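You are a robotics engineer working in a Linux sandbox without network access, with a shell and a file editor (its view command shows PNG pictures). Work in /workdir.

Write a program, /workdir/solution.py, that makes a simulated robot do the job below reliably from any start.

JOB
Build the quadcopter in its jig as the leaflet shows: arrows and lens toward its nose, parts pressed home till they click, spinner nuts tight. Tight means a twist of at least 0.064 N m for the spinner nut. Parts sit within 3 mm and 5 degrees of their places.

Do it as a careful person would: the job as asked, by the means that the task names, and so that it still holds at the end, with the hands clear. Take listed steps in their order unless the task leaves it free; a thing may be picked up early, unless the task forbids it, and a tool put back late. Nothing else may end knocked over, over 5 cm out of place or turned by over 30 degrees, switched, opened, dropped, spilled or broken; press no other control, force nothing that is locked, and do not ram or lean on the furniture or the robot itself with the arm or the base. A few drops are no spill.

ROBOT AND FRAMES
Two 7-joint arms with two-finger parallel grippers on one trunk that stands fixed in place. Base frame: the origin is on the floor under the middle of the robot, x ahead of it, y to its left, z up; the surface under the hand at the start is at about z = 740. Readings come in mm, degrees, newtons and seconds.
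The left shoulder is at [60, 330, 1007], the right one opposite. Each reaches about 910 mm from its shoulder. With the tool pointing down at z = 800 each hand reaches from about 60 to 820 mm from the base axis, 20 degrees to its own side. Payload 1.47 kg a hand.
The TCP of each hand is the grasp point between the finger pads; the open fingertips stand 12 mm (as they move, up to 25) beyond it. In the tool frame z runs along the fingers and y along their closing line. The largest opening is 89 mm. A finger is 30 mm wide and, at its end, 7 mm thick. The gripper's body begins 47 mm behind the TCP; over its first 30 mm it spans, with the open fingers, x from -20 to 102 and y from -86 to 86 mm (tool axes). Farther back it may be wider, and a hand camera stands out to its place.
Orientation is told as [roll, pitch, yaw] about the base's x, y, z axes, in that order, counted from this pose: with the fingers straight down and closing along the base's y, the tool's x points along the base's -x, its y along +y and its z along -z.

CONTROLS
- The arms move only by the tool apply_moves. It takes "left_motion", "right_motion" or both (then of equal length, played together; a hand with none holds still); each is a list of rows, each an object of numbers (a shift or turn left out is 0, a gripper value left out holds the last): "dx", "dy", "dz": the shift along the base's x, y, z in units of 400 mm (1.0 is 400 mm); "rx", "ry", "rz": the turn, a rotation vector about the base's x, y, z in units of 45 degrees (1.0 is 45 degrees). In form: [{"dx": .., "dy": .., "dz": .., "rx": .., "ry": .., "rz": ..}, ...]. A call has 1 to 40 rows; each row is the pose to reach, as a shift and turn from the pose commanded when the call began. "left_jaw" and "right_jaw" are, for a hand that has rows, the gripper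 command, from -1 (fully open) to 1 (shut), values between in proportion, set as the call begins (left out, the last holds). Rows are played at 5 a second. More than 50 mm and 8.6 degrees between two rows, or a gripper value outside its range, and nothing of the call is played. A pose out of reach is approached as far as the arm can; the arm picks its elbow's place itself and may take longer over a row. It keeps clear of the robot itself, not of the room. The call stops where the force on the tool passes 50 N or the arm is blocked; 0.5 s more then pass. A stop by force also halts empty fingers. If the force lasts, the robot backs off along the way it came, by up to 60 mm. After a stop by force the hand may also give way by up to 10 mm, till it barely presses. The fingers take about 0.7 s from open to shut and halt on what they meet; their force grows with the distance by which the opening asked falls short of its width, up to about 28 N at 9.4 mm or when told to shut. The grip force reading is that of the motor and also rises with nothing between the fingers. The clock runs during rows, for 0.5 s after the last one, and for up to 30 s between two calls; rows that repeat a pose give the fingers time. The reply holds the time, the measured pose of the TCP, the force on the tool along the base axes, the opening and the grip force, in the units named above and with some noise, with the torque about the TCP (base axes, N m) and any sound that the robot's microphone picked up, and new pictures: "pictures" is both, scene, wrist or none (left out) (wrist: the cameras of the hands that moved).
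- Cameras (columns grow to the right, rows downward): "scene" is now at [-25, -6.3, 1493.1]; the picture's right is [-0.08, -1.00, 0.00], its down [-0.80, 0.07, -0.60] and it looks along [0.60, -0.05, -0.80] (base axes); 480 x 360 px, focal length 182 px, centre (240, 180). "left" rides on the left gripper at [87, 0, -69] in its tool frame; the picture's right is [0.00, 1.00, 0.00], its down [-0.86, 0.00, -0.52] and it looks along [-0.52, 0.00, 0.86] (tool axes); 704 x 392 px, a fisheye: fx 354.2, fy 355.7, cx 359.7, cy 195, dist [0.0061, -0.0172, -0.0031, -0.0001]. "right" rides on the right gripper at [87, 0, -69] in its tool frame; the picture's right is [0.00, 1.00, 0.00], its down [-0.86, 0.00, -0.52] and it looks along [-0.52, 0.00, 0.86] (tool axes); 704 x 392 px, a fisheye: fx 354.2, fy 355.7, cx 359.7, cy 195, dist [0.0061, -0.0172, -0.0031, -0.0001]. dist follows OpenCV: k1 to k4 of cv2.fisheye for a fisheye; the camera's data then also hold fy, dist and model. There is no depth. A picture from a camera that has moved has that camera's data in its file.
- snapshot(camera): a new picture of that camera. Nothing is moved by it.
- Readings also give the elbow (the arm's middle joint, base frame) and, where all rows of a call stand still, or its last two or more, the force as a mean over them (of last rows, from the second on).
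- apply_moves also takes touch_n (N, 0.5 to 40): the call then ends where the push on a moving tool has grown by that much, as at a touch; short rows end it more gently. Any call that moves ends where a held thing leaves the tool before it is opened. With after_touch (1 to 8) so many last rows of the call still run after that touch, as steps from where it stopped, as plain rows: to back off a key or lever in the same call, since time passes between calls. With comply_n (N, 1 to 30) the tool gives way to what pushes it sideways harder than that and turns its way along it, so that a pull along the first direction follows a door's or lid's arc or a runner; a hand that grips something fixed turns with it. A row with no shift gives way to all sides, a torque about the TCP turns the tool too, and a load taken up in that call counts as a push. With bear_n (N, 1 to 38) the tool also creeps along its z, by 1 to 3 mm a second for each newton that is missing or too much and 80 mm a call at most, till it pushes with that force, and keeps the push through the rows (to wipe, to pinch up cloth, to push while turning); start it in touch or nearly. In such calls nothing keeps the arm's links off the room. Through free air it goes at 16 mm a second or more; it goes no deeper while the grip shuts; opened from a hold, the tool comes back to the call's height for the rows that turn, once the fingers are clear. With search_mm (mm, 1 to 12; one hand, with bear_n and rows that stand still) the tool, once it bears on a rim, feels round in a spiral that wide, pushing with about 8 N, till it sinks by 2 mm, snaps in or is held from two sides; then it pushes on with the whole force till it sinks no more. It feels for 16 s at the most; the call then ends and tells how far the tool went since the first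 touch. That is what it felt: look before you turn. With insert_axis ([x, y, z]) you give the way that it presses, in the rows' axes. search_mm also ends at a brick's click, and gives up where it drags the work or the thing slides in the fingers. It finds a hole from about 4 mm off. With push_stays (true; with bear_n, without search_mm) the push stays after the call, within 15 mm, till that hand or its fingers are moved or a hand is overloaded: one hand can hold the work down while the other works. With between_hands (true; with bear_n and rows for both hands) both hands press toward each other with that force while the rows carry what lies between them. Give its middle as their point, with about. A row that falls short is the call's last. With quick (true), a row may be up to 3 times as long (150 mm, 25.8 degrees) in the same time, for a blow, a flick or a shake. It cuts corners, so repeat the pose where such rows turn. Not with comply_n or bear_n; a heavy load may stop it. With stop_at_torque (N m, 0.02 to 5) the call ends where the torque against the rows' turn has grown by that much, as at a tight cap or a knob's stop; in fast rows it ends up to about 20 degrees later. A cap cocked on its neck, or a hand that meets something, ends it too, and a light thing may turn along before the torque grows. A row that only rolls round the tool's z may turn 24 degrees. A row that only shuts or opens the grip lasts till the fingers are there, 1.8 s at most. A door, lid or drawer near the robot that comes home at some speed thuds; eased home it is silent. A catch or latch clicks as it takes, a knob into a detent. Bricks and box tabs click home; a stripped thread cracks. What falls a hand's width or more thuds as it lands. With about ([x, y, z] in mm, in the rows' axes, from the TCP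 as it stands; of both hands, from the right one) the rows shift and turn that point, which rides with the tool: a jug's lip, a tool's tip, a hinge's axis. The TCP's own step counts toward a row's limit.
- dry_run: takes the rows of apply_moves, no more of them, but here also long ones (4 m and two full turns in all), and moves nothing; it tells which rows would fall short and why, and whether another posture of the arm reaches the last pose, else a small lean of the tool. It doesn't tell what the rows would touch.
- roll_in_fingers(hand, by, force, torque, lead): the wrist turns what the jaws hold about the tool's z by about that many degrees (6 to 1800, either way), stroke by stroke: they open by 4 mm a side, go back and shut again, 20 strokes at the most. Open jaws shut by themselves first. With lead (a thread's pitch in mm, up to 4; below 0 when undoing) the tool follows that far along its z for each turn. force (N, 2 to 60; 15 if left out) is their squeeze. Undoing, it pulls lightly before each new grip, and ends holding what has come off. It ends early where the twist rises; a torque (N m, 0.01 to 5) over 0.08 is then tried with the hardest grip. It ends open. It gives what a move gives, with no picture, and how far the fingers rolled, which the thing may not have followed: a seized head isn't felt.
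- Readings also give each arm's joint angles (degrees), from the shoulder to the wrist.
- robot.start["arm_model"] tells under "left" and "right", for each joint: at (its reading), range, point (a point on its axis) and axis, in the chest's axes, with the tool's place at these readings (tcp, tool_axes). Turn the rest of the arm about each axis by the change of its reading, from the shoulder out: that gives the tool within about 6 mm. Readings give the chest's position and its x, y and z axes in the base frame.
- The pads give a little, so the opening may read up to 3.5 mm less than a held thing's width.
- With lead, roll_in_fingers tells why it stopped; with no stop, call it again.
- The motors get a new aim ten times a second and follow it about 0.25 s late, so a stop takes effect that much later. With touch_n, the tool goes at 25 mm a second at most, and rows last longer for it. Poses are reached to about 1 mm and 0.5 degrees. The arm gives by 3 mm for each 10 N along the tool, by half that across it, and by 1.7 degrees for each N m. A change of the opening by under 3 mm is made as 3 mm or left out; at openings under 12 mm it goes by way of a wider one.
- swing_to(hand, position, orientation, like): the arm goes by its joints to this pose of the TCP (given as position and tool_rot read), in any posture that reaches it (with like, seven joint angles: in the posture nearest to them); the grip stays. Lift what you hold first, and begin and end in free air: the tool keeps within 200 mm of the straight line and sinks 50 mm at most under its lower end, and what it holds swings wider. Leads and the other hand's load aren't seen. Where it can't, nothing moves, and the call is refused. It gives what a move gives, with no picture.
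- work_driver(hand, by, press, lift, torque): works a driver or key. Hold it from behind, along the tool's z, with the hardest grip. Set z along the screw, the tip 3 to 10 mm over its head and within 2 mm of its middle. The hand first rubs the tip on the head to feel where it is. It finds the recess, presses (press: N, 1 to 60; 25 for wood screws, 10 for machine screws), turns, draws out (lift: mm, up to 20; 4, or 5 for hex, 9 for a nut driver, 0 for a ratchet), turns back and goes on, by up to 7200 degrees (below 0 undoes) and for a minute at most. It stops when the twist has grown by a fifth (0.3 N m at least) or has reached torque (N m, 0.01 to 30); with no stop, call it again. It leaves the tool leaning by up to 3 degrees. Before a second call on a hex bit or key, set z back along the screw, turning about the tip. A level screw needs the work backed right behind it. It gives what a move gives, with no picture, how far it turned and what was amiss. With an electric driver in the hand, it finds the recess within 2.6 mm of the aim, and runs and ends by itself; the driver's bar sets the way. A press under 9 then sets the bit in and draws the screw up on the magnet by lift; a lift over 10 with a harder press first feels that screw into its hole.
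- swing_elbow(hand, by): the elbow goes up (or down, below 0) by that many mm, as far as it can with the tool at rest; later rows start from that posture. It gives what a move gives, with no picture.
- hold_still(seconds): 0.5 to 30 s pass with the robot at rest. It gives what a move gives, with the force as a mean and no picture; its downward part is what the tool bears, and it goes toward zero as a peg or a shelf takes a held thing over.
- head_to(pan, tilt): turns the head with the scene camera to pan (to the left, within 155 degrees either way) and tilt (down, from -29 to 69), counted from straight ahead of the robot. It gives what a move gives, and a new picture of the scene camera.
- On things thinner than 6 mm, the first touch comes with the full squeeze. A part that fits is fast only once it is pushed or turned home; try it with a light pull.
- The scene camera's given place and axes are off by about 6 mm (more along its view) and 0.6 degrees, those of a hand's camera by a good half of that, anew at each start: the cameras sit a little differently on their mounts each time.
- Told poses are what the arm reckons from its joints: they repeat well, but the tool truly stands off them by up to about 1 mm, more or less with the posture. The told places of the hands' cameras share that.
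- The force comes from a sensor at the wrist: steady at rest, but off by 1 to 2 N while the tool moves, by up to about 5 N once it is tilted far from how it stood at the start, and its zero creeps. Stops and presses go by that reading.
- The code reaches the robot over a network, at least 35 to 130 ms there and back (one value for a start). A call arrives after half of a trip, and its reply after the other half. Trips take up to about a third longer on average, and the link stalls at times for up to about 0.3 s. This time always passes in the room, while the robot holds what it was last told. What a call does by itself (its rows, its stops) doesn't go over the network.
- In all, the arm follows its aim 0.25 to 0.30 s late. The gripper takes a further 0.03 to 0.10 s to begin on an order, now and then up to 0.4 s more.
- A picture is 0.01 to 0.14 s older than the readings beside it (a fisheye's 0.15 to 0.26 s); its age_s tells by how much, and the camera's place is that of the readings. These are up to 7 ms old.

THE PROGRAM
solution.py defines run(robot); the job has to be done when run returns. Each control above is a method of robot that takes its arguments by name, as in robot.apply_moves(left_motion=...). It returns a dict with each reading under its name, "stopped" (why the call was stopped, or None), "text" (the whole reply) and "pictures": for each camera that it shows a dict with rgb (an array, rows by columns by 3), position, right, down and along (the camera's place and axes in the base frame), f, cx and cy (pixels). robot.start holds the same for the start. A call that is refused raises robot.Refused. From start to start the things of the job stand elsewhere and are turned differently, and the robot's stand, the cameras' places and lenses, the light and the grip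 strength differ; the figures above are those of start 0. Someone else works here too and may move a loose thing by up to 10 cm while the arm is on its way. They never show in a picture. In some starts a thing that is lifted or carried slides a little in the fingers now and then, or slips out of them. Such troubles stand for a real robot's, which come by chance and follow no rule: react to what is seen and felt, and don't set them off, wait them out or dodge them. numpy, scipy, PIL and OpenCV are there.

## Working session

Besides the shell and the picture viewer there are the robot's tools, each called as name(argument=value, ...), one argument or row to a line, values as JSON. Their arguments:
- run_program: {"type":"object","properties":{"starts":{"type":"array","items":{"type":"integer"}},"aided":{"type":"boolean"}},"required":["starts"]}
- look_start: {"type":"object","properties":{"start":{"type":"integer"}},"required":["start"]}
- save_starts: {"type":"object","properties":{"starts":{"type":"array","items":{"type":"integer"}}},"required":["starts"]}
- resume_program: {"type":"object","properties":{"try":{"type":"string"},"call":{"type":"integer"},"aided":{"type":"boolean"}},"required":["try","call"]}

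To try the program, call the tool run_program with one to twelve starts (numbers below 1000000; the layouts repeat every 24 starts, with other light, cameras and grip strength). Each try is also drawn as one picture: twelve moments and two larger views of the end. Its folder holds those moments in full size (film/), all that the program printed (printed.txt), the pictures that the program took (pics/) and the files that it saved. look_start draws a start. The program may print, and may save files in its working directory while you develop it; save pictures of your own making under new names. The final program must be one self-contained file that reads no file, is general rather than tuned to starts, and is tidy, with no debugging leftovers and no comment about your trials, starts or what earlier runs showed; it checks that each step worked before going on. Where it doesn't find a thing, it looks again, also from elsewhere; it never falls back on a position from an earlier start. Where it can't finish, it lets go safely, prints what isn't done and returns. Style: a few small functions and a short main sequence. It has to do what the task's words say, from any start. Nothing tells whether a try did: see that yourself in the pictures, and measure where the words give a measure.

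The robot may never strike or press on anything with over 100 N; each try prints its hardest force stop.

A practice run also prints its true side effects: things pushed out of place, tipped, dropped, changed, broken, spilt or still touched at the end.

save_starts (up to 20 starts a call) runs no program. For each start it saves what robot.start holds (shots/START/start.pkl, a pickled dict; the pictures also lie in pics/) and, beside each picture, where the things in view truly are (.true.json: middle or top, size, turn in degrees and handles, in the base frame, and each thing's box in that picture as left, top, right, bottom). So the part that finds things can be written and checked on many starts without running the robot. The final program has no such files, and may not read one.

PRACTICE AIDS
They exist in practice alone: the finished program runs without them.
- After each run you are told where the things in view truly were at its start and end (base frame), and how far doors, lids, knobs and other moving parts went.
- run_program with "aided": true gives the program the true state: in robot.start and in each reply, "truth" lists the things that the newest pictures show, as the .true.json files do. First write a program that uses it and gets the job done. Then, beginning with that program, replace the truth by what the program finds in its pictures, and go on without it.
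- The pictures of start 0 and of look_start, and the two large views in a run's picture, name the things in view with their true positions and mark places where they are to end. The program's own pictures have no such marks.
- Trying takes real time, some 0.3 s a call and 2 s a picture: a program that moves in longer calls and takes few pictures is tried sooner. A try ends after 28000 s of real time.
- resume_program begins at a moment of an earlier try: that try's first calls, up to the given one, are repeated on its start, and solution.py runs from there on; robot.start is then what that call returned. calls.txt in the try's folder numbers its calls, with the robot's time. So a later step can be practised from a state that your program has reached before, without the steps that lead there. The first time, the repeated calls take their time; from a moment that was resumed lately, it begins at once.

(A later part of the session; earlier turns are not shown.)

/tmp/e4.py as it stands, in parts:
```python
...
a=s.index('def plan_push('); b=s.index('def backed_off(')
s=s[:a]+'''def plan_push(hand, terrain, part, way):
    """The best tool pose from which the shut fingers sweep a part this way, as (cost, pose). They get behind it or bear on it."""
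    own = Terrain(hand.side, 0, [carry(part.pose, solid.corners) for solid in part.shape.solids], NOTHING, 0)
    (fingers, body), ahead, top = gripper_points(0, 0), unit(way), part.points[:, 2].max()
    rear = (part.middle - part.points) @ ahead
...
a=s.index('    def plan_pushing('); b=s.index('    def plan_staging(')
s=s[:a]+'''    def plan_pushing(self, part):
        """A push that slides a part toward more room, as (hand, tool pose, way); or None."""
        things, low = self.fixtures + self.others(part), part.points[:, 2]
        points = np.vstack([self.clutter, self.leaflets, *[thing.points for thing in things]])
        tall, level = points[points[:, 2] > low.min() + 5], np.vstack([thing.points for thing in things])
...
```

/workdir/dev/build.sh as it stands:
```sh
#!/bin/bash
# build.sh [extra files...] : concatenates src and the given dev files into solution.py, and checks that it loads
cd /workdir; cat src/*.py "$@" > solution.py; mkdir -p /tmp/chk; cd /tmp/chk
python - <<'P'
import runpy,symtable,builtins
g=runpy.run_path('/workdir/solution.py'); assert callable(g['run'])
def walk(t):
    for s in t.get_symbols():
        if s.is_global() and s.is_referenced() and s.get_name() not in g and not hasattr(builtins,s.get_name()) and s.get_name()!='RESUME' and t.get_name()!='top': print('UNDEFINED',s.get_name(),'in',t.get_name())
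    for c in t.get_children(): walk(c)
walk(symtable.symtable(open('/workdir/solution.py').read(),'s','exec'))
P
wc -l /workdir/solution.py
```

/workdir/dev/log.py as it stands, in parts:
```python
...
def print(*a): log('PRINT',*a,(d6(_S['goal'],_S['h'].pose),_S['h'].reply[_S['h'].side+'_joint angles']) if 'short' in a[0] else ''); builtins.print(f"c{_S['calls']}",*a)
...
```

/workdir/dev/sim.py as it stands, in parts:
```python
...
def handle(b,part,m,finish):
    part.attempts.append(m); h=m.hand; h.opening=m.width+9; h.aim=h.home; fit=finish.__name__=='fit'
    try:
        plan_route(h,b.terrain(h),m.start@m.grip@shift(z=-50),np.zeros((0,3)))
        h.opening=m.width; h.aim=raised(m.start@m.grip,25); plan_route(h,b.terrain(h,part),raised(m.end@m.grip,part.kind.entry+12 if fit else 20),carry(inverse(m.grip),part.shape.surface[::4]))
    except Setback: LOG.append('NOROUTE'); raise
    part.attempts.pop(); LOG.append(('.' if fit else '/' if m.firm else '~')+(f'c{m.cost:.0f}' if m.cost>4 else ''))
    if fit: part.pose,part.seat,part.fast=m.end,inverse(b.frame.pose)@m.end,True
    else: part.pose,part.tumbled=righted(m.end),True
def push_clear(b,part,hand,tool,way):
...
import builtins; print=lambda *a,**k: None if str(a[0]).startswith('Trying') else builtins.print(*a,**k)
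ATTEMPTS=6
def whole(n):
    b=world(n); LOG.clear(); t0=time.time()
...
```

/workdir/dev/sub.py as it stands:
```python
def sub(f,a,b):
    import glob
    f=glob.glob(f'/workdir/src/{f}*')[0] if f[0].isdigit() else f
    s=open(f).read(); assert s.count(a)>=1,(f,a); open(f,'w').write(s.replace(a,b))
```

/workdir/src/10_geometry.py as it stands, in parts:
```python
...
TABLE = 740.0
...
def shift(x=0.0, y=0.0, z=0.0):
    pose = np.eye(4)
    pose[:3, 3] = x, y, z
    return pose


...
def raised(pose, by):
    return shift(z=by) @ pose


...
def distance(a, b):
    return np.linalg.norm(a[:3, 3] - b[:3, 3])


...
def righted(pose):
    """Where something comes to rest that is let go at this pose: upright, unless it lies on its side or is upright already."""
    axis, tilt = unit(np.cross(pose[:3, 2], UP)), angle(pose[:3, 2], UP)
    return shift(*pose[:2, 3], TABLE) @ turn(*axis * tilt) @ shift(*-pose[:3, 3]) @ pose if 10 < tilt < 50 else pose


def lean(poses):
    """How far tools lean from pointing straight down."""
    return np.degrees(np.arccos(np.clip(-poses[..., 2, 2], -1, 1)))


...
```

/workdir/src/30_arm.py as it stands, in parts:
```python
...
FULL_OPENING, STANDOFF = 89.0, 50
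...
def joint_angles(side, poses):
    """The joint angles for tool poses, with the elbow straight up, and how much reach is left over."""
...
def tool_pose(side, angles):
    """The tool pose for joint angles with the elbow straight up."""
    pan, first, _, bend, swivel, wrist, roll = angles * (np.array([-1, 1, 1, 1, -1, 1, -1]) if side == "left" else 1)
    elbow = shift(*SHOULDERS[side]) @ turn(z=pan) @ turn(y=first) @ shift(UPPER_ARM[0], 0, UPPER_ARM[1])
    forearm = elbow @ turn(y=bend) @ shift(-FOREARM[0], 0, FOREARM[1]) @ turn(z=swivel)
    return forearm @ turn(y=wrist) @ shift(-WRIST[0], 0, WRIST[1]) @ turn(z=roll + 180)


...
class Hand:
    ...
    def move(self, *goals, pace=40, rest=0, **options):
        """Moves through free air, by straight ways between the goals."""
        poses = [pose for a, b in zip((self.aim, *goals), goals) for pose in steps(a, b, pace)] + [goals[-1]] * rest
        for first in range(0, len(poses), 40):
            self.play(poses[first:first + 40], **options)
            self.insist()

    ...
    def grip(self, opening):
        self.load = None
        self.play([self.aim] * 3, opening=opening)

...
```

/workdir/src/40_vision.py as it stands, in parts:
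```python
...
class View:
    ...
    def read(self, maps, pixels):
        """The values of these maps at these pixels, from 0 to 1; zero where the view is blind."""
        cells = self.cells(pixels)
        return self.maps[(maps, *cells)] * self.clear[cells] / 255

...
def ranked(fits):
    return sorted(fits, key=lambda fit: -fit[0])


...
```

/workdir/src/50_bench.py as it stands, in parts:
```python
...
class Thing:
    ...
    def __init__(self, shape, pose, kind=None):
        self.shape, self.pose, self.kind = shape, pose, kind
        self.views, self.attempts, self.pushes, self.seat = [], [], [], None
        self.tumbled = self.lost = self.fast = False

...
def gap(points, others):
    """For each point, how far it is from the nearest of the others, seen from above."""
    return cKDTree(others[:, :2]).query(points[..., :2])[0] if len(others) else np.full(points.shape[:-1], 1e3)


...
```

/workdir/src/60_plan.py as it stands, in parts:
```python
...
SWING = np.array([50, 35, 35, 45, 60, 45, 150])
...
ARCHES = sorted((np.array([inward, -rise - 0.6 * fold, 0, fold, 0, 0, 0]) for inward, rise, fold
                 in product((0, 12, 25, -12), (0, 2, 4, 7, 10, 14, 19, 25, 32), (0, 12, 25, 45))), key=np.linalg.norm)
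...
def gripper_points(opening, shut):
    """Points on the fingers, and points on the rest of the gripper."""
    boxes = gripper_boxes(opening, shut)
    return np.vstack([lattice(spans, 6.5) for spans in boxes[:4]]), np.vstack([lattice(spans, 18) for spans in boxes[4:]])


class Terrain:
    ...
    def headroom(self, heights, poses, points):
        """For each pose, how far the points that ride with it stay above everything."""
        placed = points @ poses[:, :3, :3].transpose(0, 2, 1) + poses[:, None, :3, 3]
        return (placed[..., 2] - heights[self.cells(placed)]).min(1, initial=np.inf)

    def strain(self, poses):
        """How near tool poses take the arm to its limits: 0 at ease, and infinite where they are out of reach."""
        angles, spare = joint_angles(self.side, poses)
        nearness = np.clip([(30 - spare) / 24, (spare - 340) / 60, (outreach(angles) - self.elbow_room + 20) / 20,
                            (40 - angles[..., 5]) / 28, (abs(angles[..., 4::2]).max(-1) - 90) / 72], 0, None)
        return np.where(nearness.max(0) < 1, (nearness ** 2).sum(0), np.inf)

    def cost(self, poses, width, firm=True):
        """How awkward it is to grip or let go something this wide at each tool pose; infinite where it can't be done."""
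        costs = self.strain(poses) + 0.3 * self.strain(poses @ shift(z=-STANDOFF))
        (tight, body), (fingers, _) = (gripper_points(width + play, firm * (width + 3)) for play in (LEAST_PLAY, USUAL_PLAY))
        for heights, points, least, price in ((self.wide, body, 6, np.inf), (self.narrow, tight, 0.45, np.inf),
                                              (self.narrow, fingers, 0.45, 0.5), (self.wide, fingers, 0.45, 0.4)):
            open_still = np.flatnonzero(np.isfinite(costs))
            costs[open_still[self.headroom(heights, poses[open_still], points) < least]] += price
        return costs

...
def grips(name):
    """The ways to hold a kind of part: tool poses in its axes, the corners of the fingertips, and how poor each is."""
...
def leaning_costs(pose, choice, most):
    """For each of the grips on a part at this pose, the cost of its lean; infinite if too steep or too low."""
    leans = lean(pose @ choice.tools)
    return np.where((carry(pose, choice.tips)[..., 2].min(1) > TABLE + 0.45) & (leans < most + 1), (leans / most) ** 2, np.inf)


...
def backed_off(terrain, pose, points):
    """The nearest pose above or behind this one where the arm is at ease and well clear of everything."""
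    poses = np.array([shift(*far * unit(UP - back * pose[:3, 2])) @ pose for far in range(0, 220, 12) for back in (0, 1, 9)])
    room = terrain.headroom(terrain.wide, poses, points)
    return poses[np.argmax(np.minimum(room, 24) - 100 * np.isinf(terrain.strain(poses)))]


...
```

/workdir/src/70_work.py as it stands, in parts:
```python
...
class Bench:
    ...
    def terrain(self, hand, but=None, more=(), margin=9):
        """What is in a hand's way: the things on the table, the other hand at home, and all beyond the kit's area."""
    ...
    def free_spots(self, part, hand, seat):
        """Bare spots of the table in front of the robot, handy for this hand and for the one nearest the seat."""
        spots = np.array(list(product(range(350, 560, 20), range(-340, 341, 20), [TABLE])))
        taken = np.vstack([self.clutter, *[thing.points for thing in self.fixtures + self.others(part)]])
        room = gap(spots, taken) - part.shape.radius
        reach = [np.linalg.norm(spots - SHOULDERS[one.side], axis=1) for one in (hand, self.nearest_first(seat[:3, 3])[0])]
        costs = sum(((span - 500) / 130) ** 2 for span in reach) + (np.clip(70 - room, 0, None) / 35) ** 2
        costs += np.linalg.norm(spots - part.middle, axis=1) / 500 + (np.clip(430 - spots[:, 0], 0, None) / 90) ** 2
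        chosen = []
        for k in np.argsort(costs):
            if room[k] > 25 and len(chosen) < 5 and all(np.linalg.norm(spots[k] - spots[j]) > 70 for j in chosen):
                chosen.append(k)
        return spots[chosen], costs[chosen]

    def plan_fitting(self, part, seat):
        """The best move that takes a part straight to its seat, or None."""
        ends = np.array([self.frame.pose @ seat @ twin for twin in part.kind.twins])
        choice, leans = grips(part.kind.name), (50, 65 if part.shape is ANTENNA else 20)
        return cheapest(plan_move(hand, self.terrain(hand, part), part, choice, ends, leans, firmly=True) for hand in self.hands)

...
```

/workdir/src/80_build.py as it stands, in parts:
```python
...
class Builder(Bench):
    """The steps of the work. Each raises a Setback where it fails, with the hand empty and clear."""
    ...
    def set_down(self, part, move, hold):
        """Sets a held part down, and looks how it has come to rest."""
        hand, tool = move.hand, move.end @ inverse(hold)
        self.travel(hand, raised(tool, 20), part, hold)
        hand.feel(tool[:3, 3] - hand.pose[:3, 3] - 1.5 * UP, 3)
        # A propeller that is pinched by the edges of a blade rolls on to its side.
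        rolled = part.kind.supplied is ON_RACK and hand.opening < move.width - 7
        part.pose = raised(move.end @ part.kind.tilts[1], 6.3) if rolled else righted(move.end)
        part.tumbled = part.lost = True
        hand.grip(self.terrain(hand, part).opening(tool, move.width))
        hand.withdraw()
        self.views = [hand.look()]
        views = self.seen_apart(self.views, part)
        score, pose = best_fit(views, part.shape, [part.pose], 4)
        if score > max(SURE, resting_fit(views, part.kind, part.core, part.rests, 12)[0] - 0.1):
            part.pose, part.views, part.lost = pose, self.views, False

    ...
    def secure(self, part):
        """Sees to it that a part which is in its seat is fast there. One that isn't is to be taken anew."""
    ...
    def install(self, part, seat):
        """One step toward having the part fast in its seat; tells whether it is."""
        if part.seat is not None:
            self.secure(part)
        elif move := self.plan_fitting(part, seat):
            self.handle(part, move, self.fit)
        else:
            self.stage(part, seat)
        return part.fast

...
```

View /workdir/v/a.png

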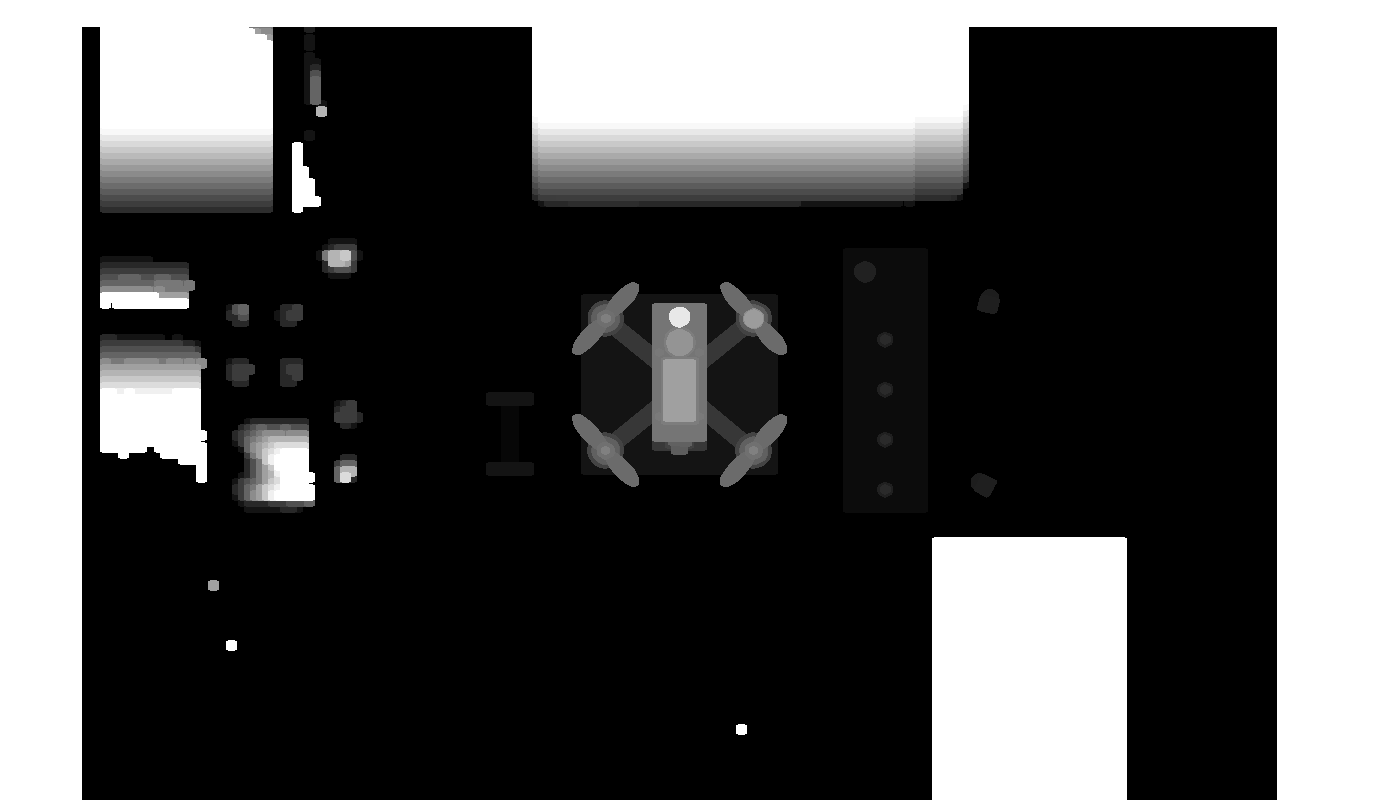

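```bash
cd /workdir; cat dev/sub.py; cat > dev/q15.py <<'E'
exec(open('/workdir/dev/sim.py').read().split("if __name__=='__main__':\n    from")[0])
pr=plan_route; import inspect
def plan_route(hand,terrain,goal,load):
    try: return pr(hand,terrain,goal,load)
    except NoWay:
        side, points = hand.side, np.vstack([*gripper_points(10 * np.ceil(hand.opening / 10), 0), load])
        ends = np.array([backed_off(terrain, pose, points) for pose in (hand.aim, goal)])
        builtins.print('load',len(load),'from',hand.aim[:3,3],ends[0][:3,3],'goal',goal[:3,3],goal[:3,2],goal[:3,0],ends[1][:3,3],'room',terrain.headroom(terrain.wide,ends,points),'strain',terrain.strain(ends),terrain.strain(goal),joint_angles(side,ends)[0].round(),joint_angles(side,ends)[1])
        (a, b) = joint_angles(side, ends)[0]; R=[]
        for arch in ARCHES:
            corners = [a, *[a + (b - a) * share + arch for share in (0.1, 0.9) if arch.any()], b]
            stops = np.vstack([a, *[np.linspace(p, q, int(abs((q - p) / SWING).max()) + 2)[1:] for p, q in pairwise(corners)]])
            passed = np.vstack([np.linspace(p, q, 12) for p, q in pairwise(stops)])
            P=np.array([tool_pose(side, angles) for angles in passed]); room = terrain.headroom(terrain.wide, P, points)
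            R.append((room.min(),arch,room.argmin(),len(room),P[room.argmin()][:3,3]))
        builtins.print('   best',ranked(R)[0])
        raise
builtins.print(whole(int(sys.argv[1])))
E
python dev/q15.py 2; python dev/q15.py 3
```

```text
def sub(f,a,b):
    import glob
    f=glob.glob(f'/workdir/src/{f}*')[0] if f[0].isdigit() else f
    s=open(f).read(); assert s.count(a)>=1,(f,a); open(f,'w').write(s.replace(a,b))
load 311 from [ 450.86 -180.72  795.66] [ 450.86 -180.72  795.66] goal [730.57  -5.63 846.45] [ 0.26 -0.23 -0.94] [-0.7   0.63 -0.34] [730.57  -5.63 870.45] room [25.  35.8] strain [ 0. inf] inf [[  14.   15.    0.  128.   21.   51.   39.]
 [  32.   68.    0.   30.  -20.   77. -103.]] [252.89   1.23]
   best (25.00000001029548, array([ 0., -7.,  0.,  0.,  0.,  0.,  0.]), 0, 48, array([ 450.86, -180.72,  795.66]))
load 311 from [ 450.86 -180.72  795.66] [ 450.86 -180.72  795.66] goal [730.57  -5.63 846.45] [ 0.26 -0.23 -0.94] [-0.7   0.63 -0.34] [730.57  -5.63 870.45] room [25.  35.8] strain [ 0. inf] inf [[  14.   15.    0.  128.   21.   51.   39.]
 [  32.   68.    0.   30.  -20.   77. -103.]] [252.89   1.23]
   best (25.00000001029548, array([ 0., -7.,  0.,  0.,  0.,  0.,  0.]), 0, 48, array([ 450.86, -180.72,  795.66]))
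load 311 from [ 449.14 -179.28  795.66] [ 449.14 -179.28  795.66] goal [730.57  -5.63 846.45] [ 0.26 -0.23 -0.94] [-0.7   0.63 -0.34] [730.57  -5.63 870.45] room [25.  35.8] strain [0.2 inf] inf [[  25.    6.    0.  144.  -42.   28.  -77.]
 [  32.   68.    0.   30.  -20.   77. -103.]] [327.31   1.23]
   best (25.00005482527331, array([ 0., -4.,  0.,  0.,  0.,  0.,  0.]), 0, 60, array([ 449.15, -179.28,  795.66]))
load 311 from [ 449.14 -179.28  795.66] [ 449.14 -179.28  795.66] goal [730.57  -5.63 846.45] [ 0.26 -0.23 -0.94] [-0.7   0.63 -0.34] [730.57  -5.63 870.45] room [25.  35.8] strain [0.2 inf] inf [[  25.    6.    0.  144.  -42.   28.  -77.]
 [  32.   68.    0.   30.  -20.   77. -103.]] [327.31   1.23]
   best (25.00005482527331, array([ 0., -4.,  0.,  0.,  0.,  0.,  0.]), 0, 60, array([ 449.15, -179.28,  795.66]))
load 311 from [ 450.86 -180.72  795.66] [ 450.86 -180.72  795.66] goal [730.57  -5.63 846.45] [ 0.26 -0.23 -0.94] [-0.7   0.63 -0.34] [730.57  -5.63 870.45] room [25.  35.8] strain [ 0. inf] inf [[  14.   15.    0.  128.   21.   51.   39.]
 [  32.   68.    0.   30.  -20.   77. -103.]] [252.89   1.23]
   best (25.00000001029548, array([ 0., -7.,  0.,  0.,  0.,  0.,  0.]), 0, 48, array([ 450.86, -180.72,  795.66]))
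2:  mot:/./././c5. spe:. fli:. rec:. cam:.c7 dec:. puc:. ant:.c5 bat:. pin:.~.~.~NOROUTENOROUTENOROUTENOROUTENOROUTESTUCK nut://c4././c4/c4./. 22s
load 0 from [ 350. -330. 1007.] [ 350. -330. 1007.] goal [350.9  106.91 801.53] [ 0.75  0.16 -0.64] [0.63 0.13 0.77] [350.9  106.91 801.53] room [242.44  34.03] strain [0.   0.48] 0.4800446940221005 [[ -0. -38.  -0. 143.   0.  74.   0.]
 [ 67.  20.   0. 130. -96.  39. 140.]] [322.17 260.21]
   best (34.028441902681834, array([ 12., -25.,   0.,   0.,   0.,   0.,   0.]), 47, 48, array([350.9 , 106.91, 801.53]))
load 0 from [ 350. -330. 1007.] [ 350. -330. 1007.] goal [350.9  106.91 801.53] [ 0.75  0.16 -0.64] [0.63 0.13 0.77] [350.9  106.91 801.53] room [242.44  34.03] strain [0.   0.48] 0.4800446940221005 [[ -0. -38.  -0. 143.   0.  74.   0.]
 [ 67.  20.   0. 130. -96.  39. 140.]] [322.17 260.21]
   best (34.028441902681834, array([ 12., -25.,   0.,   0.,   0.,   0.,   0.]), 47, 48, array([350.9 , 106.91, 801.53]))
load 0 from [ 350. -330. 1007.] [ 350. -330. 1007.] goal [367.74 110.5  814.54] [ 0.49  0.1  -0.87] [-0.85 -0.18 -0.5 ] [367.74 110.5  814.54] room [242.44  34.48] strain [0.   0.29] 0.287749791730909 [[ -0. -38.  -0. 143.   0.  74.   0.]
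 [ 58.  18.   0. 126. -59.  25. -82.]] [322.17 244.41]
   best (34.48434088897159, array([ 12., -14.,   0.,   0.,   0.,   0.,   0.]), 47, 48, array([367.74, 110.5 , 814.54]))
load 0 from [ 350. -330. 1007.] [ 350. -330. 1007.] goal [367.74 110.5  814.54] [ 0.49  0.1  -0.87] [-0.85 -0.18 -0.5 ] [367.74 110.5  814.54] room [242.44  34.48] strain [0.   0.29] 0.287749791730909 [[ -0. -38.  -0. 143.   0.  74.   0.]
 [ 58.  18.   0. 126. -59.  25. -82.]] [322.17 244.41]
   best (34.48434088897159, array([ 12., -14.,   0.,   0.,   0.,   0.,   0.]), 47, 48, array([367.74, 110.5 , 814.54]))
3: / mot:NOROUTENOROUTENOROUTENOROUTE/c5././c4./c5. spe:. fli:/. rec:. cam:. dec:. puc:. ant:. bat:. pin:~/.~/..~. nut:/c4./././c4. 22s
```

```bash
cd /workdir; cat > dev/q16.py <<'E'
exec(open('/workdir/dev/sim.py').read().split("if __name__=='__main__':\n    from")[0])
h0=Builder.handle
def handle(b,part,m,finish):
    if 'prop' in part.kind.name and m.cost>4:
        G=grips(part.kind.name)
        for h in b.hands:
            T=b.terrain(h,part)
            for nm,P,most in (('start',part.pose,50),('end',m.end,20)):
                for tw in part.kind.twins:
                    ok=np.isfinite(leaning_costs(P@tw,G,most))&G.firm&(G.widths==13); Q=P@tw@G.tools[ok]
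                    s=T.strain(Q); c=T.cost(Q,13); r=T.strain(shift(z=28)@Q)
                    builtins.print(h.side,nm,ok.sum(),np.isfinite(s).sum(),np.isfinite(c).sum(),np.isfinite(c+r).sum(),np.unique(lean(Q[np.isfinite(s)]).round()),np.unique(lean(Q[np.isfinite(c)]).round()),np.unique(lean(Q[np.isfinite(c+r)]).round()),c.min())
        T=b.terrain(b.hands[0],part); im=np.clip((T.narrow-TABLE)*2,0,255).astype('u1')[::-1,::-1][200:1000,100:1500]; cv2.imwrite('v/a.png',im)
        sys.exit()
    h0(b,part,m,finish)
Builder.handle=handle
whole(2)
E
python dev/q16.py; dev/lg 045_start74 0 99999 200 | grep -A1 "INSTALL.*prop" | grep move
```

```text
left start 252 127 0 0 [ 0.  5. 10. 15. 20. 30.] [] [] inf
left start 252 127 0 0 [ 0.  5. 10. 15. 20. 30.] [] [] inf
left end 1008 277 60 57 [10. 15. 20.] [10. 15. 20.] [10. 15. 20.] 0.4
left end 1008 277 60 57 [10. 15. 20.] [10. 15. 20.] [10. 15. 20.] 0.4
right start 252 252 246 246 [ 0.  5. 10. 15. 20. 25. 30. 40.] [ 0.  5. 10. 15. 20. 25. 30. 40.] [ 0.  5. 10. 15. 20. 25. 30. 40.] 0.0
right start 252 252 246 246 [ 0.  5. 10. 15. 20. 25. 30. 40.] [ 0.  5. 10. 15. 20. 25. 30. 40.] [ 0.  5. 10. 15. 20. 25. 30. 40.] 0.0
right end 1008 82 8 6 [20.] [20.] [20.] 1.2116167064600605
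right end 1008 82 8 6 [20.] [20.] [20.] 1.211616706460068
c723] move fit green propeller@[610.5 -286.8 760.2] tilt0 right lean 0>0 w13 cost1.3 end [731 -154.3 787 ] tilt0 tip [-5 0 1]
c747] move set_down pink propeller@[646.8 -292.8 750.2] tilt0 right lean 0>0 w13 cost1.3 end [450 -160 740.2] tilt0 tip [24 0 1]
c762] move set_down pink propeller@[451.3 -155.4 746.5] tilt90 left lean 0>43 w8 cost4.0 end [408.1 -22.2 745.3] tilt47 tip [0 3 4]
c781] move fit pink propeller@[406.2 -25.3 744 ] tilt0 right lean 0>0 w13 cost1.0 end [599 -154.1 787.1] tilt0 tip [0 0 1]
c804] move fit green propeller@[580 -294.2 750.2] tilt0 right lean 0>0 w13 cost1.7 end [599.3 -6.1 787.2] tilt0 tip [0 0 1]
c816] move set_down green propeller@[579.8 -294.2 750.2] tilt0 right lean 0>0 w13 cost2.2 end [450 -160 740.2] tilt0 tip [29 0 1]
c833] move set_down green propeller@[451.3 -157.4 746.5] tilt90 right lean 0>43 w8 cost3.9 end [451.9 -162.2 745.3] tilt47 tip [0 3 4]
c851] move fit green propeller@[455.5 -165.2 744 ] tilt0 left lean 5>5 w13 cost1.0 end [599.3 -6.1 787.2] tilt0 tip [-0.2 0 2 ]
c892] move set_down green propeller@[569.6 -48.1 747.8] tilt22 right lean 20>10 w13 cost2.6 end [450 -140 740.2] tilt0 tip [11 0 4.9]
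c913] move fit green propeller@[451.6 -142 744.2] tilt0 left lean 0>0 w13 cost0.8 end [599.3 -6.1 787.2] tilt0 tip [0 0 1]
c942] move fit pink propeller@[729.7 -300.4 750.2] tilt0 right lean 20>20 w13 cost5.8 end [731.3 -6.3 787.1] tilt0 tip [-7.5 0 6.7]
c961] move set_down pink propeller@[729.1 -299.7 750.2] tilt0 right lean 0>0 w13 cost1.4 end [450 -160 740.2] tilt0 tip [24 0 1]
c981] move set_down pink propeller@[451 -156.5 746.5] tilt90 left lean 0>43 w8 cost4.0 end [408.1 -22.2 745.3] tilt47 tip [0 3 4]
c1000] move fit pink propeller@[404.6 -26.8 744 ] tilt0 left lean 15>15 w13 cost3.4 end [731.3 -6.3 787.1] tilt0 tip [-8 0 5.1]
```

```bash
cd /workdir; python - <<'E'
exec(open('dev/sub.py').read())
sub('50',"self.views, self.attempts, self.pushes, self.seat = [], [], [], None","self.views, self.attempts, self.pushes, self.stays, self.seat = [], [], [], [], None")
sub('60',"costs = self.strain(poses) + 0.3 * self.strain(poses @ shift(z=-STANDOFF))","costs = self.strain(poses) + 0.3 * np.maximum(self.strain(poses @ shift(z=-STANDOFF)), self.strain(raised(poses, 28)))")
sub('70','''        """Bare spots of the table in front of the robot, handy for this hand and for the one nearest the seat."""''','''        """Bare spots in front of the robot, handy for this hand and for the one nearest the seat, and new to the part."""''')
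sub('70','''        chosen = []
        for k in np.argsort(costs):''','''        costs += sum((gap(spots, stay[None]) < 60) + (spots[:, 1] / 300) ** 2 for stay in part.stays)
        chosen = []
        for k in np.argsort(costs):''')
sub('80','''        part.tumbled = part.lost = True
        hand.grip(self.terrain''','''        part.tumbled = part.lost = True
        part.stays.append(part.middle)
        hand.grip(self.terrain''')
sub('80','''        """One step toward having the part fast in its seat; tells whether it is."""
        if part.seat is not None:
            self.secure(part)
        elif move := self.plan_fitting(part, seat):''','''        """One step toward having the part fast in its seat; tells whether it is. A place that keeps failing is given up."""
        failures = sum(distance(move.start, part.pose) < 20 for move in part.attempts)
        if part.seat is not None:
            self.secure(part)
        elif move := failures % 4 < 3 and self.plan_fitting(part, seat):''')
sub('dev/sim.py',"else: part.pose,part.tumbled=righted(m.end),True","else: part.pose,part.tumbled=righted(m.end),True; part.stays.append(part.middle)")
sub('dev/sim.py',"ATTEMPTS=6\ndef whole","ATTEMPTS=10\ndef whole")
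E
timeout 560 python dev/sim.py whole "range(12)" 2>&1 | tail -20
```

```text
0:  mot:/././c5/./c4. spe:. fli:/. rec:. cam:. dec:. puc:. ant:/. bat:. pin:~/c4.~.~.. nut://c4./c4.//./c4. 19s
1:  mot:/./c4././. spe:. fli:. rec:/. cam:. dec:. puc:. ant:. bat:. pin:./c5..~. nut:/c4.//./c5.//. 20s
2:  mot:/./././c5. spe:. fli:. rec:. cam:.c7 dec:. puc:. ant:.c5 bat:. pin:.~.~.~/. nut://c4././c4/c4./. 21s
3: / mot:NOROUTENOROUTENOROUTENOROUTE/c5././c4./c5. spe:. fli:/. rec:. cam:. dec:. puc:. ant:. bat:. pin:~/.~/..~. nut:/c5./././c4. 22s
4:  mot:/./c5././/. spe:. fli:. rec:. cam:. dec:. puc:. ant:. bat:. pin:.~... nut:/c5./././. 13s
5:  mot:/././c4./. spe:. fli:/c9. rec:. cam:. dec:. puc:. ant:.c5 bat:. pin:~..~.. nut://./././c4. 14s
6:  mot:/c5.//./c4./. spe:. fli:. rec:. cam:. dec:. puc:. ant:. bat:. pin:.~..c5~. nut://c4./c4.//c4./c5. 15s
7:  mot:/c6./././. spe:. fli:. rec:. cam:. dec:. puc:.c5 ant:. bat:/. pin:~..c5~./. nut://c4././c4.//. 19s
8:  mot://././c6./c5. spe:. fli:. rec:/. cam:. dec:. puc:. ant:.c4 bat:. pin:~~c4..~.. nut://.//c4.//c4.//c4. 21s
9:  mot:/./c4././. spe:. fli:/. rec:. cam:. dec:. puc:. ant:/. bat:. pin:..~.~. nut:/c4./.~c7/c5./c4. 15s
10: / mot:/./c4./c6./. spe:. fli:. rec:.c4 cam:. dec:. puc:. ant:.c4 bat:. pin:...~. nut://.//././c4. 16s
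11:  mot:/.//././c4. spe:. fli:. rec:. cam:. dec:. puc:. ant:/c4. bat:. pin:.~/c5.~.~. nut://c4././c4./c4. 17s
```

```bash
cd /workdir; dev/build.sh dev/log.py
```

```text
1951 /workdir/solution.py
```

run_program(
  starts=[121,122,124,128,135,137,141,142],
  aided=true,
)

```text
start 121: the program ran to its end; ended at 2187 s after 1145 calls; force stops 0; side effects: none; picture: runs/048_start121/film.png
truly, at the start (base frame, mm): green propeller middle [579.0, -243.0, 753.0], turned -102.0 degrees; pink propeller middle [686.0, -240.0, 750.0], turned -105.0 degrees; green propeller middle [632.0, -215.0, 750.0], turned -91.0 degrees; pink propeller middle [710.0, -235.0, 760.0], turned -85.0 degrees; speed controller middle [691.0, 248.0, 744.0], turned -160.0 degrees; brushless motor middle [452.0, -98.0, 752.0], turned 166.0 degrees; spinner nut middle [479.0, -322.0, 748.0], turned -116.0 degrees; brushless motor middle [768.0, -407.0, 752.0], turned -64.0 degrees; spinner nut middle [487.0, -185.0, 748.0], turned -100.0 degrees; spinner nut middle [787.0, -335.0, 748.0], turned -20.0 degrees; brushless motor middle [705.0, -390.0, 752.0], turned 1.0 degrees; spinner nut middle [751.0, -283.0, 748.0], turned -80.0 degrees; flight controller middle [412.0, 143.0, 744.0], turned 38.0 degrees; nose camera middle [740.0, 131.0, 750.0], turned -131.0 degrees; radio receiver middle [593.0, 260.0, 749.0], turned -70.0 degrees; top deck middle [616.0, 140.0, 755.0], turned -90.0 degrees
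truly, at the end (base frame, mm): green propeller middle [730.0, -103.0, 792.0], turned -139.0 degrees; pink propeller middle [730.0, 44.0, 792.0], turned -42.0 degrees; green propeller middle [599.0, 44.0, 792.0], turned -140.0 degrees; pink propeller middle [599.0, -104.0, 792.0], turned 138.0 degrees; brushless motor middle [599.0, -104.0, 786.0], turned 61.0 degrees; spinner nut middle [599.0, 44.0, 806.0], turned 57.0 degrees; brushless motor middle [599.0, 44.0, 786.0], turned -138.0 degrees; spinner nut middle [599.0, -104.0, 806.0], turned -16.0 degrees; brushless motor middle [731.0, -104.0, 786.0], turned -157.0 degrees; spinner nut middle [731.0, 44.0, 806.0], turned -43.0 degrees; brushless motor middle [731.0, 44.0, 786.0], turned -37.0 degrees; spinner nut middle [731.0, -104.0, 806.0], turned -45.0 degrees; nose camera middle [611.0, -30.0, 779.0], turned -90.0 degrees; top deck middle [676.0, -30.0, 799.0], turned -90.0 degrees; drone battery middle [659.0, -30.0, 809.0], turned -90.0 degrees; navigation puck middle [707.0, -30.0, 806.0], turned 115.0 degrees
c86 Trying the motor again: it slipped out of the fingers.
c161 Trying the motor again: it slipped out of the fingers.
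c331 Trying the speed controller again: it has slid in the fingers.
c928 Trying the nut again: it slipped out of the fingers.
c1147 The quadcopter is built.

start 122: the program ran to its end; ended at 2171 s after 1129 calls; force stops 0; side effects: none; picture: runs/048_start122/film.png
truly, at the start (base frame, mm): green propeller middle [579.0, -292.0, 750.0], turned -120.0 degrees; pink propeller middle [647.0, -291.0, 750.0], turned -93.0 degrees; green propeller middle [610.0, -285.0, 760.0], turned -88.0 degrees; pink propeller middle [729.0, -297.0, 750.0], turned -96.0 degrees; speed controller middle [508.0, -59.0, 744.0], turned 128.0 degrees; brushless motor middle [403.0, -262.0, 752.0], turned 92.0 degrees; spinner nut middle [540.0, -372.0, 748.0], turned 32.0 degrees; brushless motor middle [536.0, -139.0, 752.0], turned -83.0 degrees; spinner nut middle [718.0, -450.0, 748.0], turned 125.0 degrees; brushless motor middle [751.0, -390.0, 752.0], turned -68.0 degrees; spinner nut middle [883.0, -413.0, 748.0], turned 178.0 degrees; brushless motor middle [803.0, -516.0, 752.0], turned -144.0 degrees; spinner nut middle [812.0, -365.0, 748.0], turned -20.0 degrees; flight controller middle [650.0, 179.0, 744.0], turned 118.0 degrees; nose camera middle [749.0, 55.0, 750.0], turned 148.0 degrees; radio receiver middle [544.0, 211.0, 749.0], turned 28.0 degrees
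truly, at the end (base frame, mm): green propeller middle [599.0, -6.0, 792.0], turned -140.0 degrees; pink propeller middle [598.0, -153.0, 792.0], turned 137.0 degrees; green propeller middle [730.0, -154.0, 792.0], turned -139.0 degrees; pink propeller middle [731.0, -7.0, 792.0], turned -42.0 degrees; speed controller middle [664.0, -80.0, 775.0], turned -90.0 degrees; brushless motor middle [599.0, -5.0, 786.0], turned 105.0 degrees; spinner nut middle [599.0, -153.0, 806.0], turned 29.0 degrees; brushless motor middle [599.0, -153.0, 786.0], turned 87.0 degrees; spinner nut middle [599.0, -5.0, 806.0], turned -6.0 degrees; brushless motor middle [731.0, -154.0, 786.0], turned -142.0 degrees; brushless motor middle [731.0, -6.0, 786.0], turned 53.0 degrees; nose camera middle [611.0, -80.0, 779.0], turned -90.0 degrees; top deck middle [676.0, -80.0, 799.0], turned -90.0 degrees; drone battery middle [659.0, -80.0, 809.0], turned 90.0 degrees; navigation puck middle [707.0, -80.0, 806.0], turned -132.0 degrees; video antenna middle [733.0, -80.0, 827.0], turned 130.0 degrees
c505 Trying the pink propeller again: it slipped out of the fingers.
c632 Trying the pink propeller again: it slipped out of the fingers.
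c805 Trying the nut again: it slipped out of the fingers.
c1131 The quadcopter is built.

start 124: the program ran to its end; ended at 2072 s after 1085 calls; force stops 0; side effects: none; picture: runs/048_start124/film.png
truly, at the start (base frame, mm): green propeller middle [535.0, -288.0, 750.0], turned -82.0 degrees; pink propeller middle [601.0, -300.0, 750.0], turned -37.0 degrees; green propeller middle [559.0, -284.0, 760.0], turned -85.0 degrees; pink propeller middle [704.0, -281.0, 750.0], turned -82.0 degrees; speed controller middle [698.0, 119.0, 744.0], turned -65.0 degrees; brushless motor middle [533.0, -376.0, 752.0], turned 58.0 degrees; spinner nut middle [686.0, -539.0, 748.0], turned 100.0 degrees; brushless motor middle [319.0, -287.0, 752.0], turned -39.0 degrees; spinner nut middle [657.0, -475.0, 748.0], turned 174.0 degrees; brushless motor middle [712.0, -378.0, 752.0], turned -118.0 degrees; spinner nut middle [492.0, -39.0, 748.0], turned -171.0 degrees; brushless motor middle [868.0, -390.0, 752.0], turned 15.0 degrees; spinner nut middle [774.0, -387.0, 748.0], turned -152.0 degrees; flight controller middle [623.0, 200.0, 744.0], turned 29.0 degrees; nose camera middle [486.0, 148.0, 750.0], turned -68.0 degrees; radio receiver middle [724.0, 201.0, 749.0], turned 161.0 degrees
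truly, at the end (base frame, mm): green propeller middle [548.0, -6.0, 792.0], turned 41.0 degrees; pink propeller middle [548.0, -153.0, 792.0], turned 139.0 degrees; green propeller middle [681.0, -153.0, 792.0], turned -139.0 degrees; pink propeller middle [680.0, -5.0, 792.0], turned 138.0 degrees; speed controller middle [614.0, -79.0, 775.0], turned -90.0 degrees; brushless motor middle [549.0, -153.0, 786.0], turned -77.0 degrees; brushless motor middle [549.0, -5.0, 786.0], turned -84.0 degrees; spinner nut middle [549.0, -153.0, 806.0], turned -121.0 degrees; brushless motor middle [681.0, -154.0, 786.0], turned 28.0 degrees; spinner nut middle [549.0, -5.0, 806.0], turned -67.0 degrees; brushless motor middle [681.0, -6.0, 786.0], turned -175.0 degrees; spinner nut middle [681.0, -154.0, 806.0], turned 79.0 degrees; flight controller middle [615.0, -79.0, 783.0], turned -90.0 degrees; nose camera middle [561.0, -79.0, 779.0], turned -90.0 degrees; top deck middle [626.0, -79.0, 799.0], turned -90.0 degrees; drone battery middle [609.0, -80.0, 809.0], turned -90.0 degrees
c692 Trying the nut again: it did not go into its seat.
c1087 The quadcopter is built.

start 128: the program ran to its end; ended at 2358 s after 1269 calls; force stops 0; side effects: none; picture: runs/048_start128/film.png
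truly, at the start (base frame, mm): green propeller middle [590.0, -186.0, 750.0], turned -90.0 degrees; pink propeller middle [651.0, -174.0, 750.0], turned -97.0 degrees; green propeller middle [604.0, -207.0, 753.0], turned -80.0 degrees; pink propeller middle [733.0, -184.0, 750.0], turned -120.0 degrees; speed controller middle [426.0, 240.0, 744.0], turned 53.0 degrees; brushless motor middle [530.0, -314.0, 752.0], turned 118.0 degrees; spinner nut middle [547.0, -73.0, 748.0], turned 130.0 degrees; brushless motor middle [790.0, -46.0, 752.0], turned -176.0 degrees; spinner nut middle [756.0, -295.0, 748.0], turned -161.0 degrees; brushless motor middle [495.0, -25.0, 752.0], turned -164.0 degrees; spinner nut middle [484.0, -95.0, 748.0], turned 44.0 degrees; brushless motor middle [772.0, -384.0, 752.0], turned -98.0 degrees; spinner nut middle [835.0, -389.0, 748.0], turned 19.0 degrees; flight controller middle [765.0, 212.0, 744.0], turned 162.0 degrees; nose camera middle [728.0, 279.0, 750.0], turned 99.0 degrees; radio receiver middle [789.0, 73.0, 749.0], turned 14.0 degrees
truly, at the end (base frame, mm): green propeller middle [599.0, 94.0, 792.0], turned -138.0 degrees; pink propeller middle [730.0, 95.0, 792.0], turned 138.0 degrees; green propeller middle [731.0, -53.0, 792.0], turned 42.0 degrees; pink propeller middle [599.0, -53.0, 792.0], turned 141.0 degrees; brushless motor middle [599.0, 94.0, 786.0], turned 146.0 degrees; spinner nut middle [599.0, -54.0, 806.0], turned 130.0 degrees; brushless motor middle [731.0, -54.0, 786.0], turned -80.0 degrees; spinner nut middle [731.0, -54.0, 806.0], turned -143.0 degrees; brushless motor middle [599.0, -54.0, 786.0], turned -107.0 degrees; spinner nut middle [599.0, 94.0, 806.0], turned 158.0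 degrees; brushless motor middle [731.0, 94.0, 786.0], turned -47.0 degrees; spinner nut middle [731.0, 94.0, 806.0], turned -112.0 degrees; nose camera middle [611.0, 20.0, 779.0], turned -90.0 degrees; top deck middle [676.0, 20.0, 799.0], turned -90.0 degrees; drone battery middle [659.0, 20.0, 809.0], turned 90.0 degrees; navigation puck middle [707.0, 20.0, 806.0], turned -164.0 degrees
c226 Trying the motor again: it does not lie where it was expected.
c544 Trying the antenna again: it did not go into its seat.
c1271 The quadcopter is built.

start 135: the program ran to its end; ended at 2289 s after 1147 calls; force stops 0; side effects: none; picture: runs/048_start135/film.png
truly, at the start (base frame, mm): green propeller middle [510.0, -286.0, 760.0], turned -93.0 degrees; pink propeller middle [594.0, -284.0, 750.0], turned -85.0 degrees; green propeller middle [545.0, -296.0, 750.0], turned -92.0 degrees; pink propeller middle [698.0, -275.0, 750.0], turned -83.0 degrees; speed controller middle [494.0, -123.0, 744.0], turned -124.0 degrees; brushless motor middle [346.0, -275.0, 752.0], turned 86.0 degrees; spinner nut middle [751.0, -180.0, 748.0], turned -122.0 degrees; brushless motor middle [681.0, -367.0, 752.0], turned 11.0 degrees; spinner nut middle [399.0, -272.0, 748.0], turned -20.0 degrees; brushless motor middle [391.0, -182.0, 752.0], turned 31.0 degrees; spinner nut middle [469.0, -182.0, 748.0], turned 143.0 degrees; brushless motor middle [637.0, -458.0, 752.0], turned 32.0 degrees; spinner nut middle [679.0, -519.0, 748.0], turned 17.0 degrees; flight controller middle [841.0, 103.0, 744.0], turned 107.0 degrees; nose camera middle [672.0, 74.0, 750.0], turned 35.0 degrees; radio receiver middle [605.0, 168.0, 749.0], turned -86.0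 degrees
truly, at the end (base frame, mm): green propeller middle [680.0, -154.0, 792.0], turned -139.0 degrees; pink propeller middle [549.0, -154.0, 792.0], turned 137.0 degrees; green propeller middle [549.0, -6.0, 792.0], turned 40.0 degrees; pink propeller middle [681.0, -6.0, 792.0], turned -42.0 degrees; speed controller middle [614.0, -80.0, 775.0], turned -90.0 degrees; brushless motor middle [549.0, -5.0, 786.0], turned 160.0 degrees; spinner nut middle [681.0, -154.0, 806.0], turned 88.0 degrees; brushless motor middle [681.0, -154.0, 786.0], turned 117.0 degrees; spinner nut middle [549.0, -5.0, 806.0], turned 107.0 degrees; brushless motor middle [549.0, -153.0, 786.0], turned 62.0 degrees; spinner nut middle [549.0, -153.0, 806.0], turned 51.0 degrees; brushless motor middle [681.0, -6.0, 786.0], turned -129.0 degrees; flight controller middle [615.0, -80.0, 783.0], turned -90.0 degrees; nose camera middle [561.0, -80.0, 779.0], turned -91.0 degrees; top deck middle [626.0, -80.0, 799.0], turned -90.0 degrees; drone battery middle [609.0, -80.0, 809.0], turned -90.0 degrees
c378 Trying the camera again: the fingers did not get hold of it.
c1149 The quadcopter is built.

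start 137: the program ran to its end; ended at 2508 s after 1328 calls; force stops 0; side effects: none; picture: runs/048_start137/film.png
truly, at the start (base frame, mm): green propeller middle [567.0, -255.0, 750.0], turned -131.0 degrees; pink propeller middle [648.0, -237.0, 750.0], turned -98.0 degrees; green propeller middle [610.0, -235.0, 760.0], turned -88.0 degrees; pink propeller middle [691.0, -221.0, 750.0], turned -83.0 degrees; speed controller middle [789.0, 171.0, 744.0], turned 138.0 degrees; brushless motor middle [455.0, -78.0, 752.0], turned 63.0 degrees; spinner nut middle [576.0, -429.0, 748.0], turned -111.0 degrees; brushless motor middle [527.0, -402.0, 752.0], turned -84.0 degrees; spinner nut middle [546.0, -163.0, 748.0], turned 82.0 degrees; brushless motor middle [679.0, -326.0, 752.0], turned 121.0 degrees; spinner nut middle [417.0, -185.0, 748.0], turned 38.0 degrees; brushless motor middle [472.0, -155.0, 752.0], turned -66.0 degrees; spinner nut middle [588.0, -345.0, 748.0], turned 170.0 degrees; flight controller middle [806.0, -10.0, 744.0], turned 167.0 degrees; nose camera middle [722.0, 157.0, 750.0], turned -58.0 degrees; radio receiver middle [695.0, 239.0, 749.0], turned -79.0 degrees
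truly, at the end (base frame, mm): green propeller middle [599.0, 44.0, 792.0], turned 41.0 degrees; pink propeller middle [599.0, -103.0, 792.0], turned 139.0 degrees; green propeller middle [730.0, -104.0, 792.0], turned -140.0 degrees; pink propeller middle [731.0, 45.0, 792.0], turned -41.0 degrees; brushless motor middle [599.0, -104.0, 786.0], turned 82.0 degrees; spinner nut middle [731.0, 44.0, 806.0], turned -126.0 degrees; brushless motor middle [731.0, 44.0, 786.0], turned -136.0 degrees; spinner nut middle [599.0, -104.0, 806.0], turned -64.0 degrees; brushless motor middle [731.0, -104.0, 786.0], turned 152.0 degrees; spinner nut middle [599.0, 44.0, 806.0], turned 19.0 degrees; brushless motor middle [599.0, 44.0, 786.0], turned -148.0 degrees; spinner nut middle [731.0, -104.0, 806.0], turned -27.0 degrees; nose camera middle [611.0, -30.0, 779.0], turned -90.0 degrees; top deck middle [676.0, -30.0, 799.0], turned -90.0 degrees; drone battery middle [659.0, -30.0, 809.0], turned -90.0 degrees; navigation puck middle [707.0, -30.0, 806.0], turned 147.0 degrees
c411 Trying the receiver again: it does not lie where it was expected.
c900 Trying the nut again: it did not go into its seat.
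c1330 The quadcopter is built.

start 141: the program ran to its end; ended at 2142 s after 1139 calls; force stops 0; side effects: none; picture: runs/048_start141/film.png
truly, at the start (base frame, mm): green propeller middle [528.0, -77.0, 750.0], turned -89.0 degrees; pink propeller middle [600.0, -106.0, 750.0], turned -58.0 degrees; green propeller middle [560.0, -85.0, 760.0], turned -88.0 degrees; pink propeller middle [643.0, -91.0, 750.0], turned -78.0 degrees; speed controller middle [718.0, 370.0, 744.0], turned 81.0 degrees; brushless motor middle [744.0, -177.0, 752.0], turned 93.0 degrees; spinner nut middle [433.0, -205.0, 748.0], turned -31.0 degrees; brushless motor middle [679.0, -175.0, 752.0], turned 130.0 degrees; spinner nut middle [441.0, 121.0, 748.0], turned 126.0 degrees; brushless motor middle [513.0, -182.0, 752.0], turned -26.0 degrees; spinner nut middle [863.0, -104.0, 748.0], turned 74.0 degrees; brushless motor middle [573.0, -225.0, 752.0], turned 161.0 degrees; spinner nut middle [475.0, -248.0, 748.0], turned 93.0 degrees; flight controller middle [457.0, 193.0, 744.0], turned 80.0 degrees; nose camera middle [578.0, 398.0, 750.0], turned -166.0 degrees; radio receiver middle [774.0, 396.0, 749.0], turned 90.0 degrees
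truly, at the end (base frame, mm): green propeller middle [548.0, 193.0, 792.0], turned 41.0 degrees; pink propeller middle [548.0, 46.0, 792.0], turned -42.0 degrees; green propeller middle [681.0, 45.0, 792.0], turned 41.0 degrees; pink propeller middle [680.0, 194.0, 792.0], turned -42.0 degrees; brushless motor middle [681.0, 194.0, 786.0], turned 34.0 degrees; spinner nut middle [549.0, 194.0, 806.0], turned 52.0 degrees; brushless motor middle [681.0, 46.0, 786.0], turned 48.0 degrees; spinner nut middle [549.0, 46.0, 806.0], turned 150.0 degrees; brushless motor middle [549.0, 46.0, 786.0], turned -59.0 degrees; spinner nut middle [681.0, 46.0, 806.0], turned -157.0 degrees; brushless motor middle [549.0, 194.0, 786.0], turned 154.0 degrees; spinner nut middle [681.0, 194.0, 806.0], turned 45.0 degrees; nose camera middle [561.0, 120.0, 779.0], turned -90.0 degrees; top deck middle [626.0, 120.0, 799.0], turned -90.0 degrees; drone battery middle [609.0, 120.0, 809.0], turned 90.0 degrees; navigation puck middle [657.0, 120.0, 806.0], turned -14.0 degrees
c77 Trying the motor again: it does not lie where it was expected.
c472 Trying the battery again: it slipped out of the fingers.
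c1141 The quadcopter is built.

start 142: the program ran to its end; ended at 2241 s after 1150 calls; force stops 0; side effects: none; picture: runs/048_start142/film.png
truly, at the start (base frame, mm): green propeller middle [525.0, -124.0, 750.0], turned -91.0 degrees; pink propeller middle [597.0, -126.0, 750.0], turned -91.0 degrees; green propeller middle [560.0, -135.0, 760.0], turned -88.0 degrees; pink propeller middle [692.0, -147.0, 750.0], turned -68.0 degrees; speed controller middle [454.0, 87.0, 744.0], turned 51.0 degrees; brushless motor middle [484.0, -4.0, 752.0], turned -81.0 degrees; spinner nut middle [428.0, -80.0, 748.0], turned -7.0 degrees; brushless motor middle [508.0, -328.0, 752.0], turned -82.0 degrees; spinner nut middle [807.0, -226.0, 748.0], turned 104.0 degrees; brushless motor middle [676.0, -285.0, 752.0], turned -69.0 degrees; spinner nut middle [748.0, 55.0, 748.0], turned 29.0 degrees; brushless motor middle [482.0, -265.0, 752.0], turned 1.0 degrees; spinner nut middle [397.0, -119.0, 748.0], turned -2.0 degrees; flight controller middle [559.0, 317.0, 744.0], turned -93.0 degrees; nose camera middle [687.0, 216.0, 750.0], turned 134.0 degrees; radio receiver middle [390.0, 312.0, 749.0], turned 150.0 degrees
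truly, at the end (base frame, mm): green propeller middle [548.0, 145.0, 792.0], turned 41.0 degrees; pink propeller middle [549.0, -3.0, 792.0], turned 138.0 degrees; green propeller middle [681.0, -3.0, 792.0], turned -141.0 degrees; pink propeller middle [680.0, 145.0, 792.0], turned 140.0 degrees; speed controller middle [615.0, 71.0, 775.0], turned -90.0 degrees; brushless motor middle [549.0, -4.0, 786.0], turned 108.0 degrees; spinner nut middle [549.0, -4.0, 806.0], turned 123.0 degrees; brushless motor middle [681.0, 145.0, 786.0], turned -146.0 degrees; spinner nut middle [681.0, -3.0, 806.0], turned -171.0 degrees; brushless motor middle [681.0, -3.0, 786.0], turned -76.0 degrees; spinner nut middle [549.0, 144.0, 806.0], turned 163.0 degrees; brushless motor middle [549.0, 144.0, 786.0], turned -139.0 degrees; spinner nut middle [681.0, 145.0, 806.0], turned -34.0 degrees; nose camera middle [561.0, 70.0, 779.0], turned -90.0 degrees; top deck middle [626.0, 70.0, 799.0], turned -90.0 degrees; drone battery middle [609.0, 71.0, 809.0], turned -90.0 degrees
c86 Trying the nut again: the fingers did not get hold of it.
c1152 The quadcopter is built.
```

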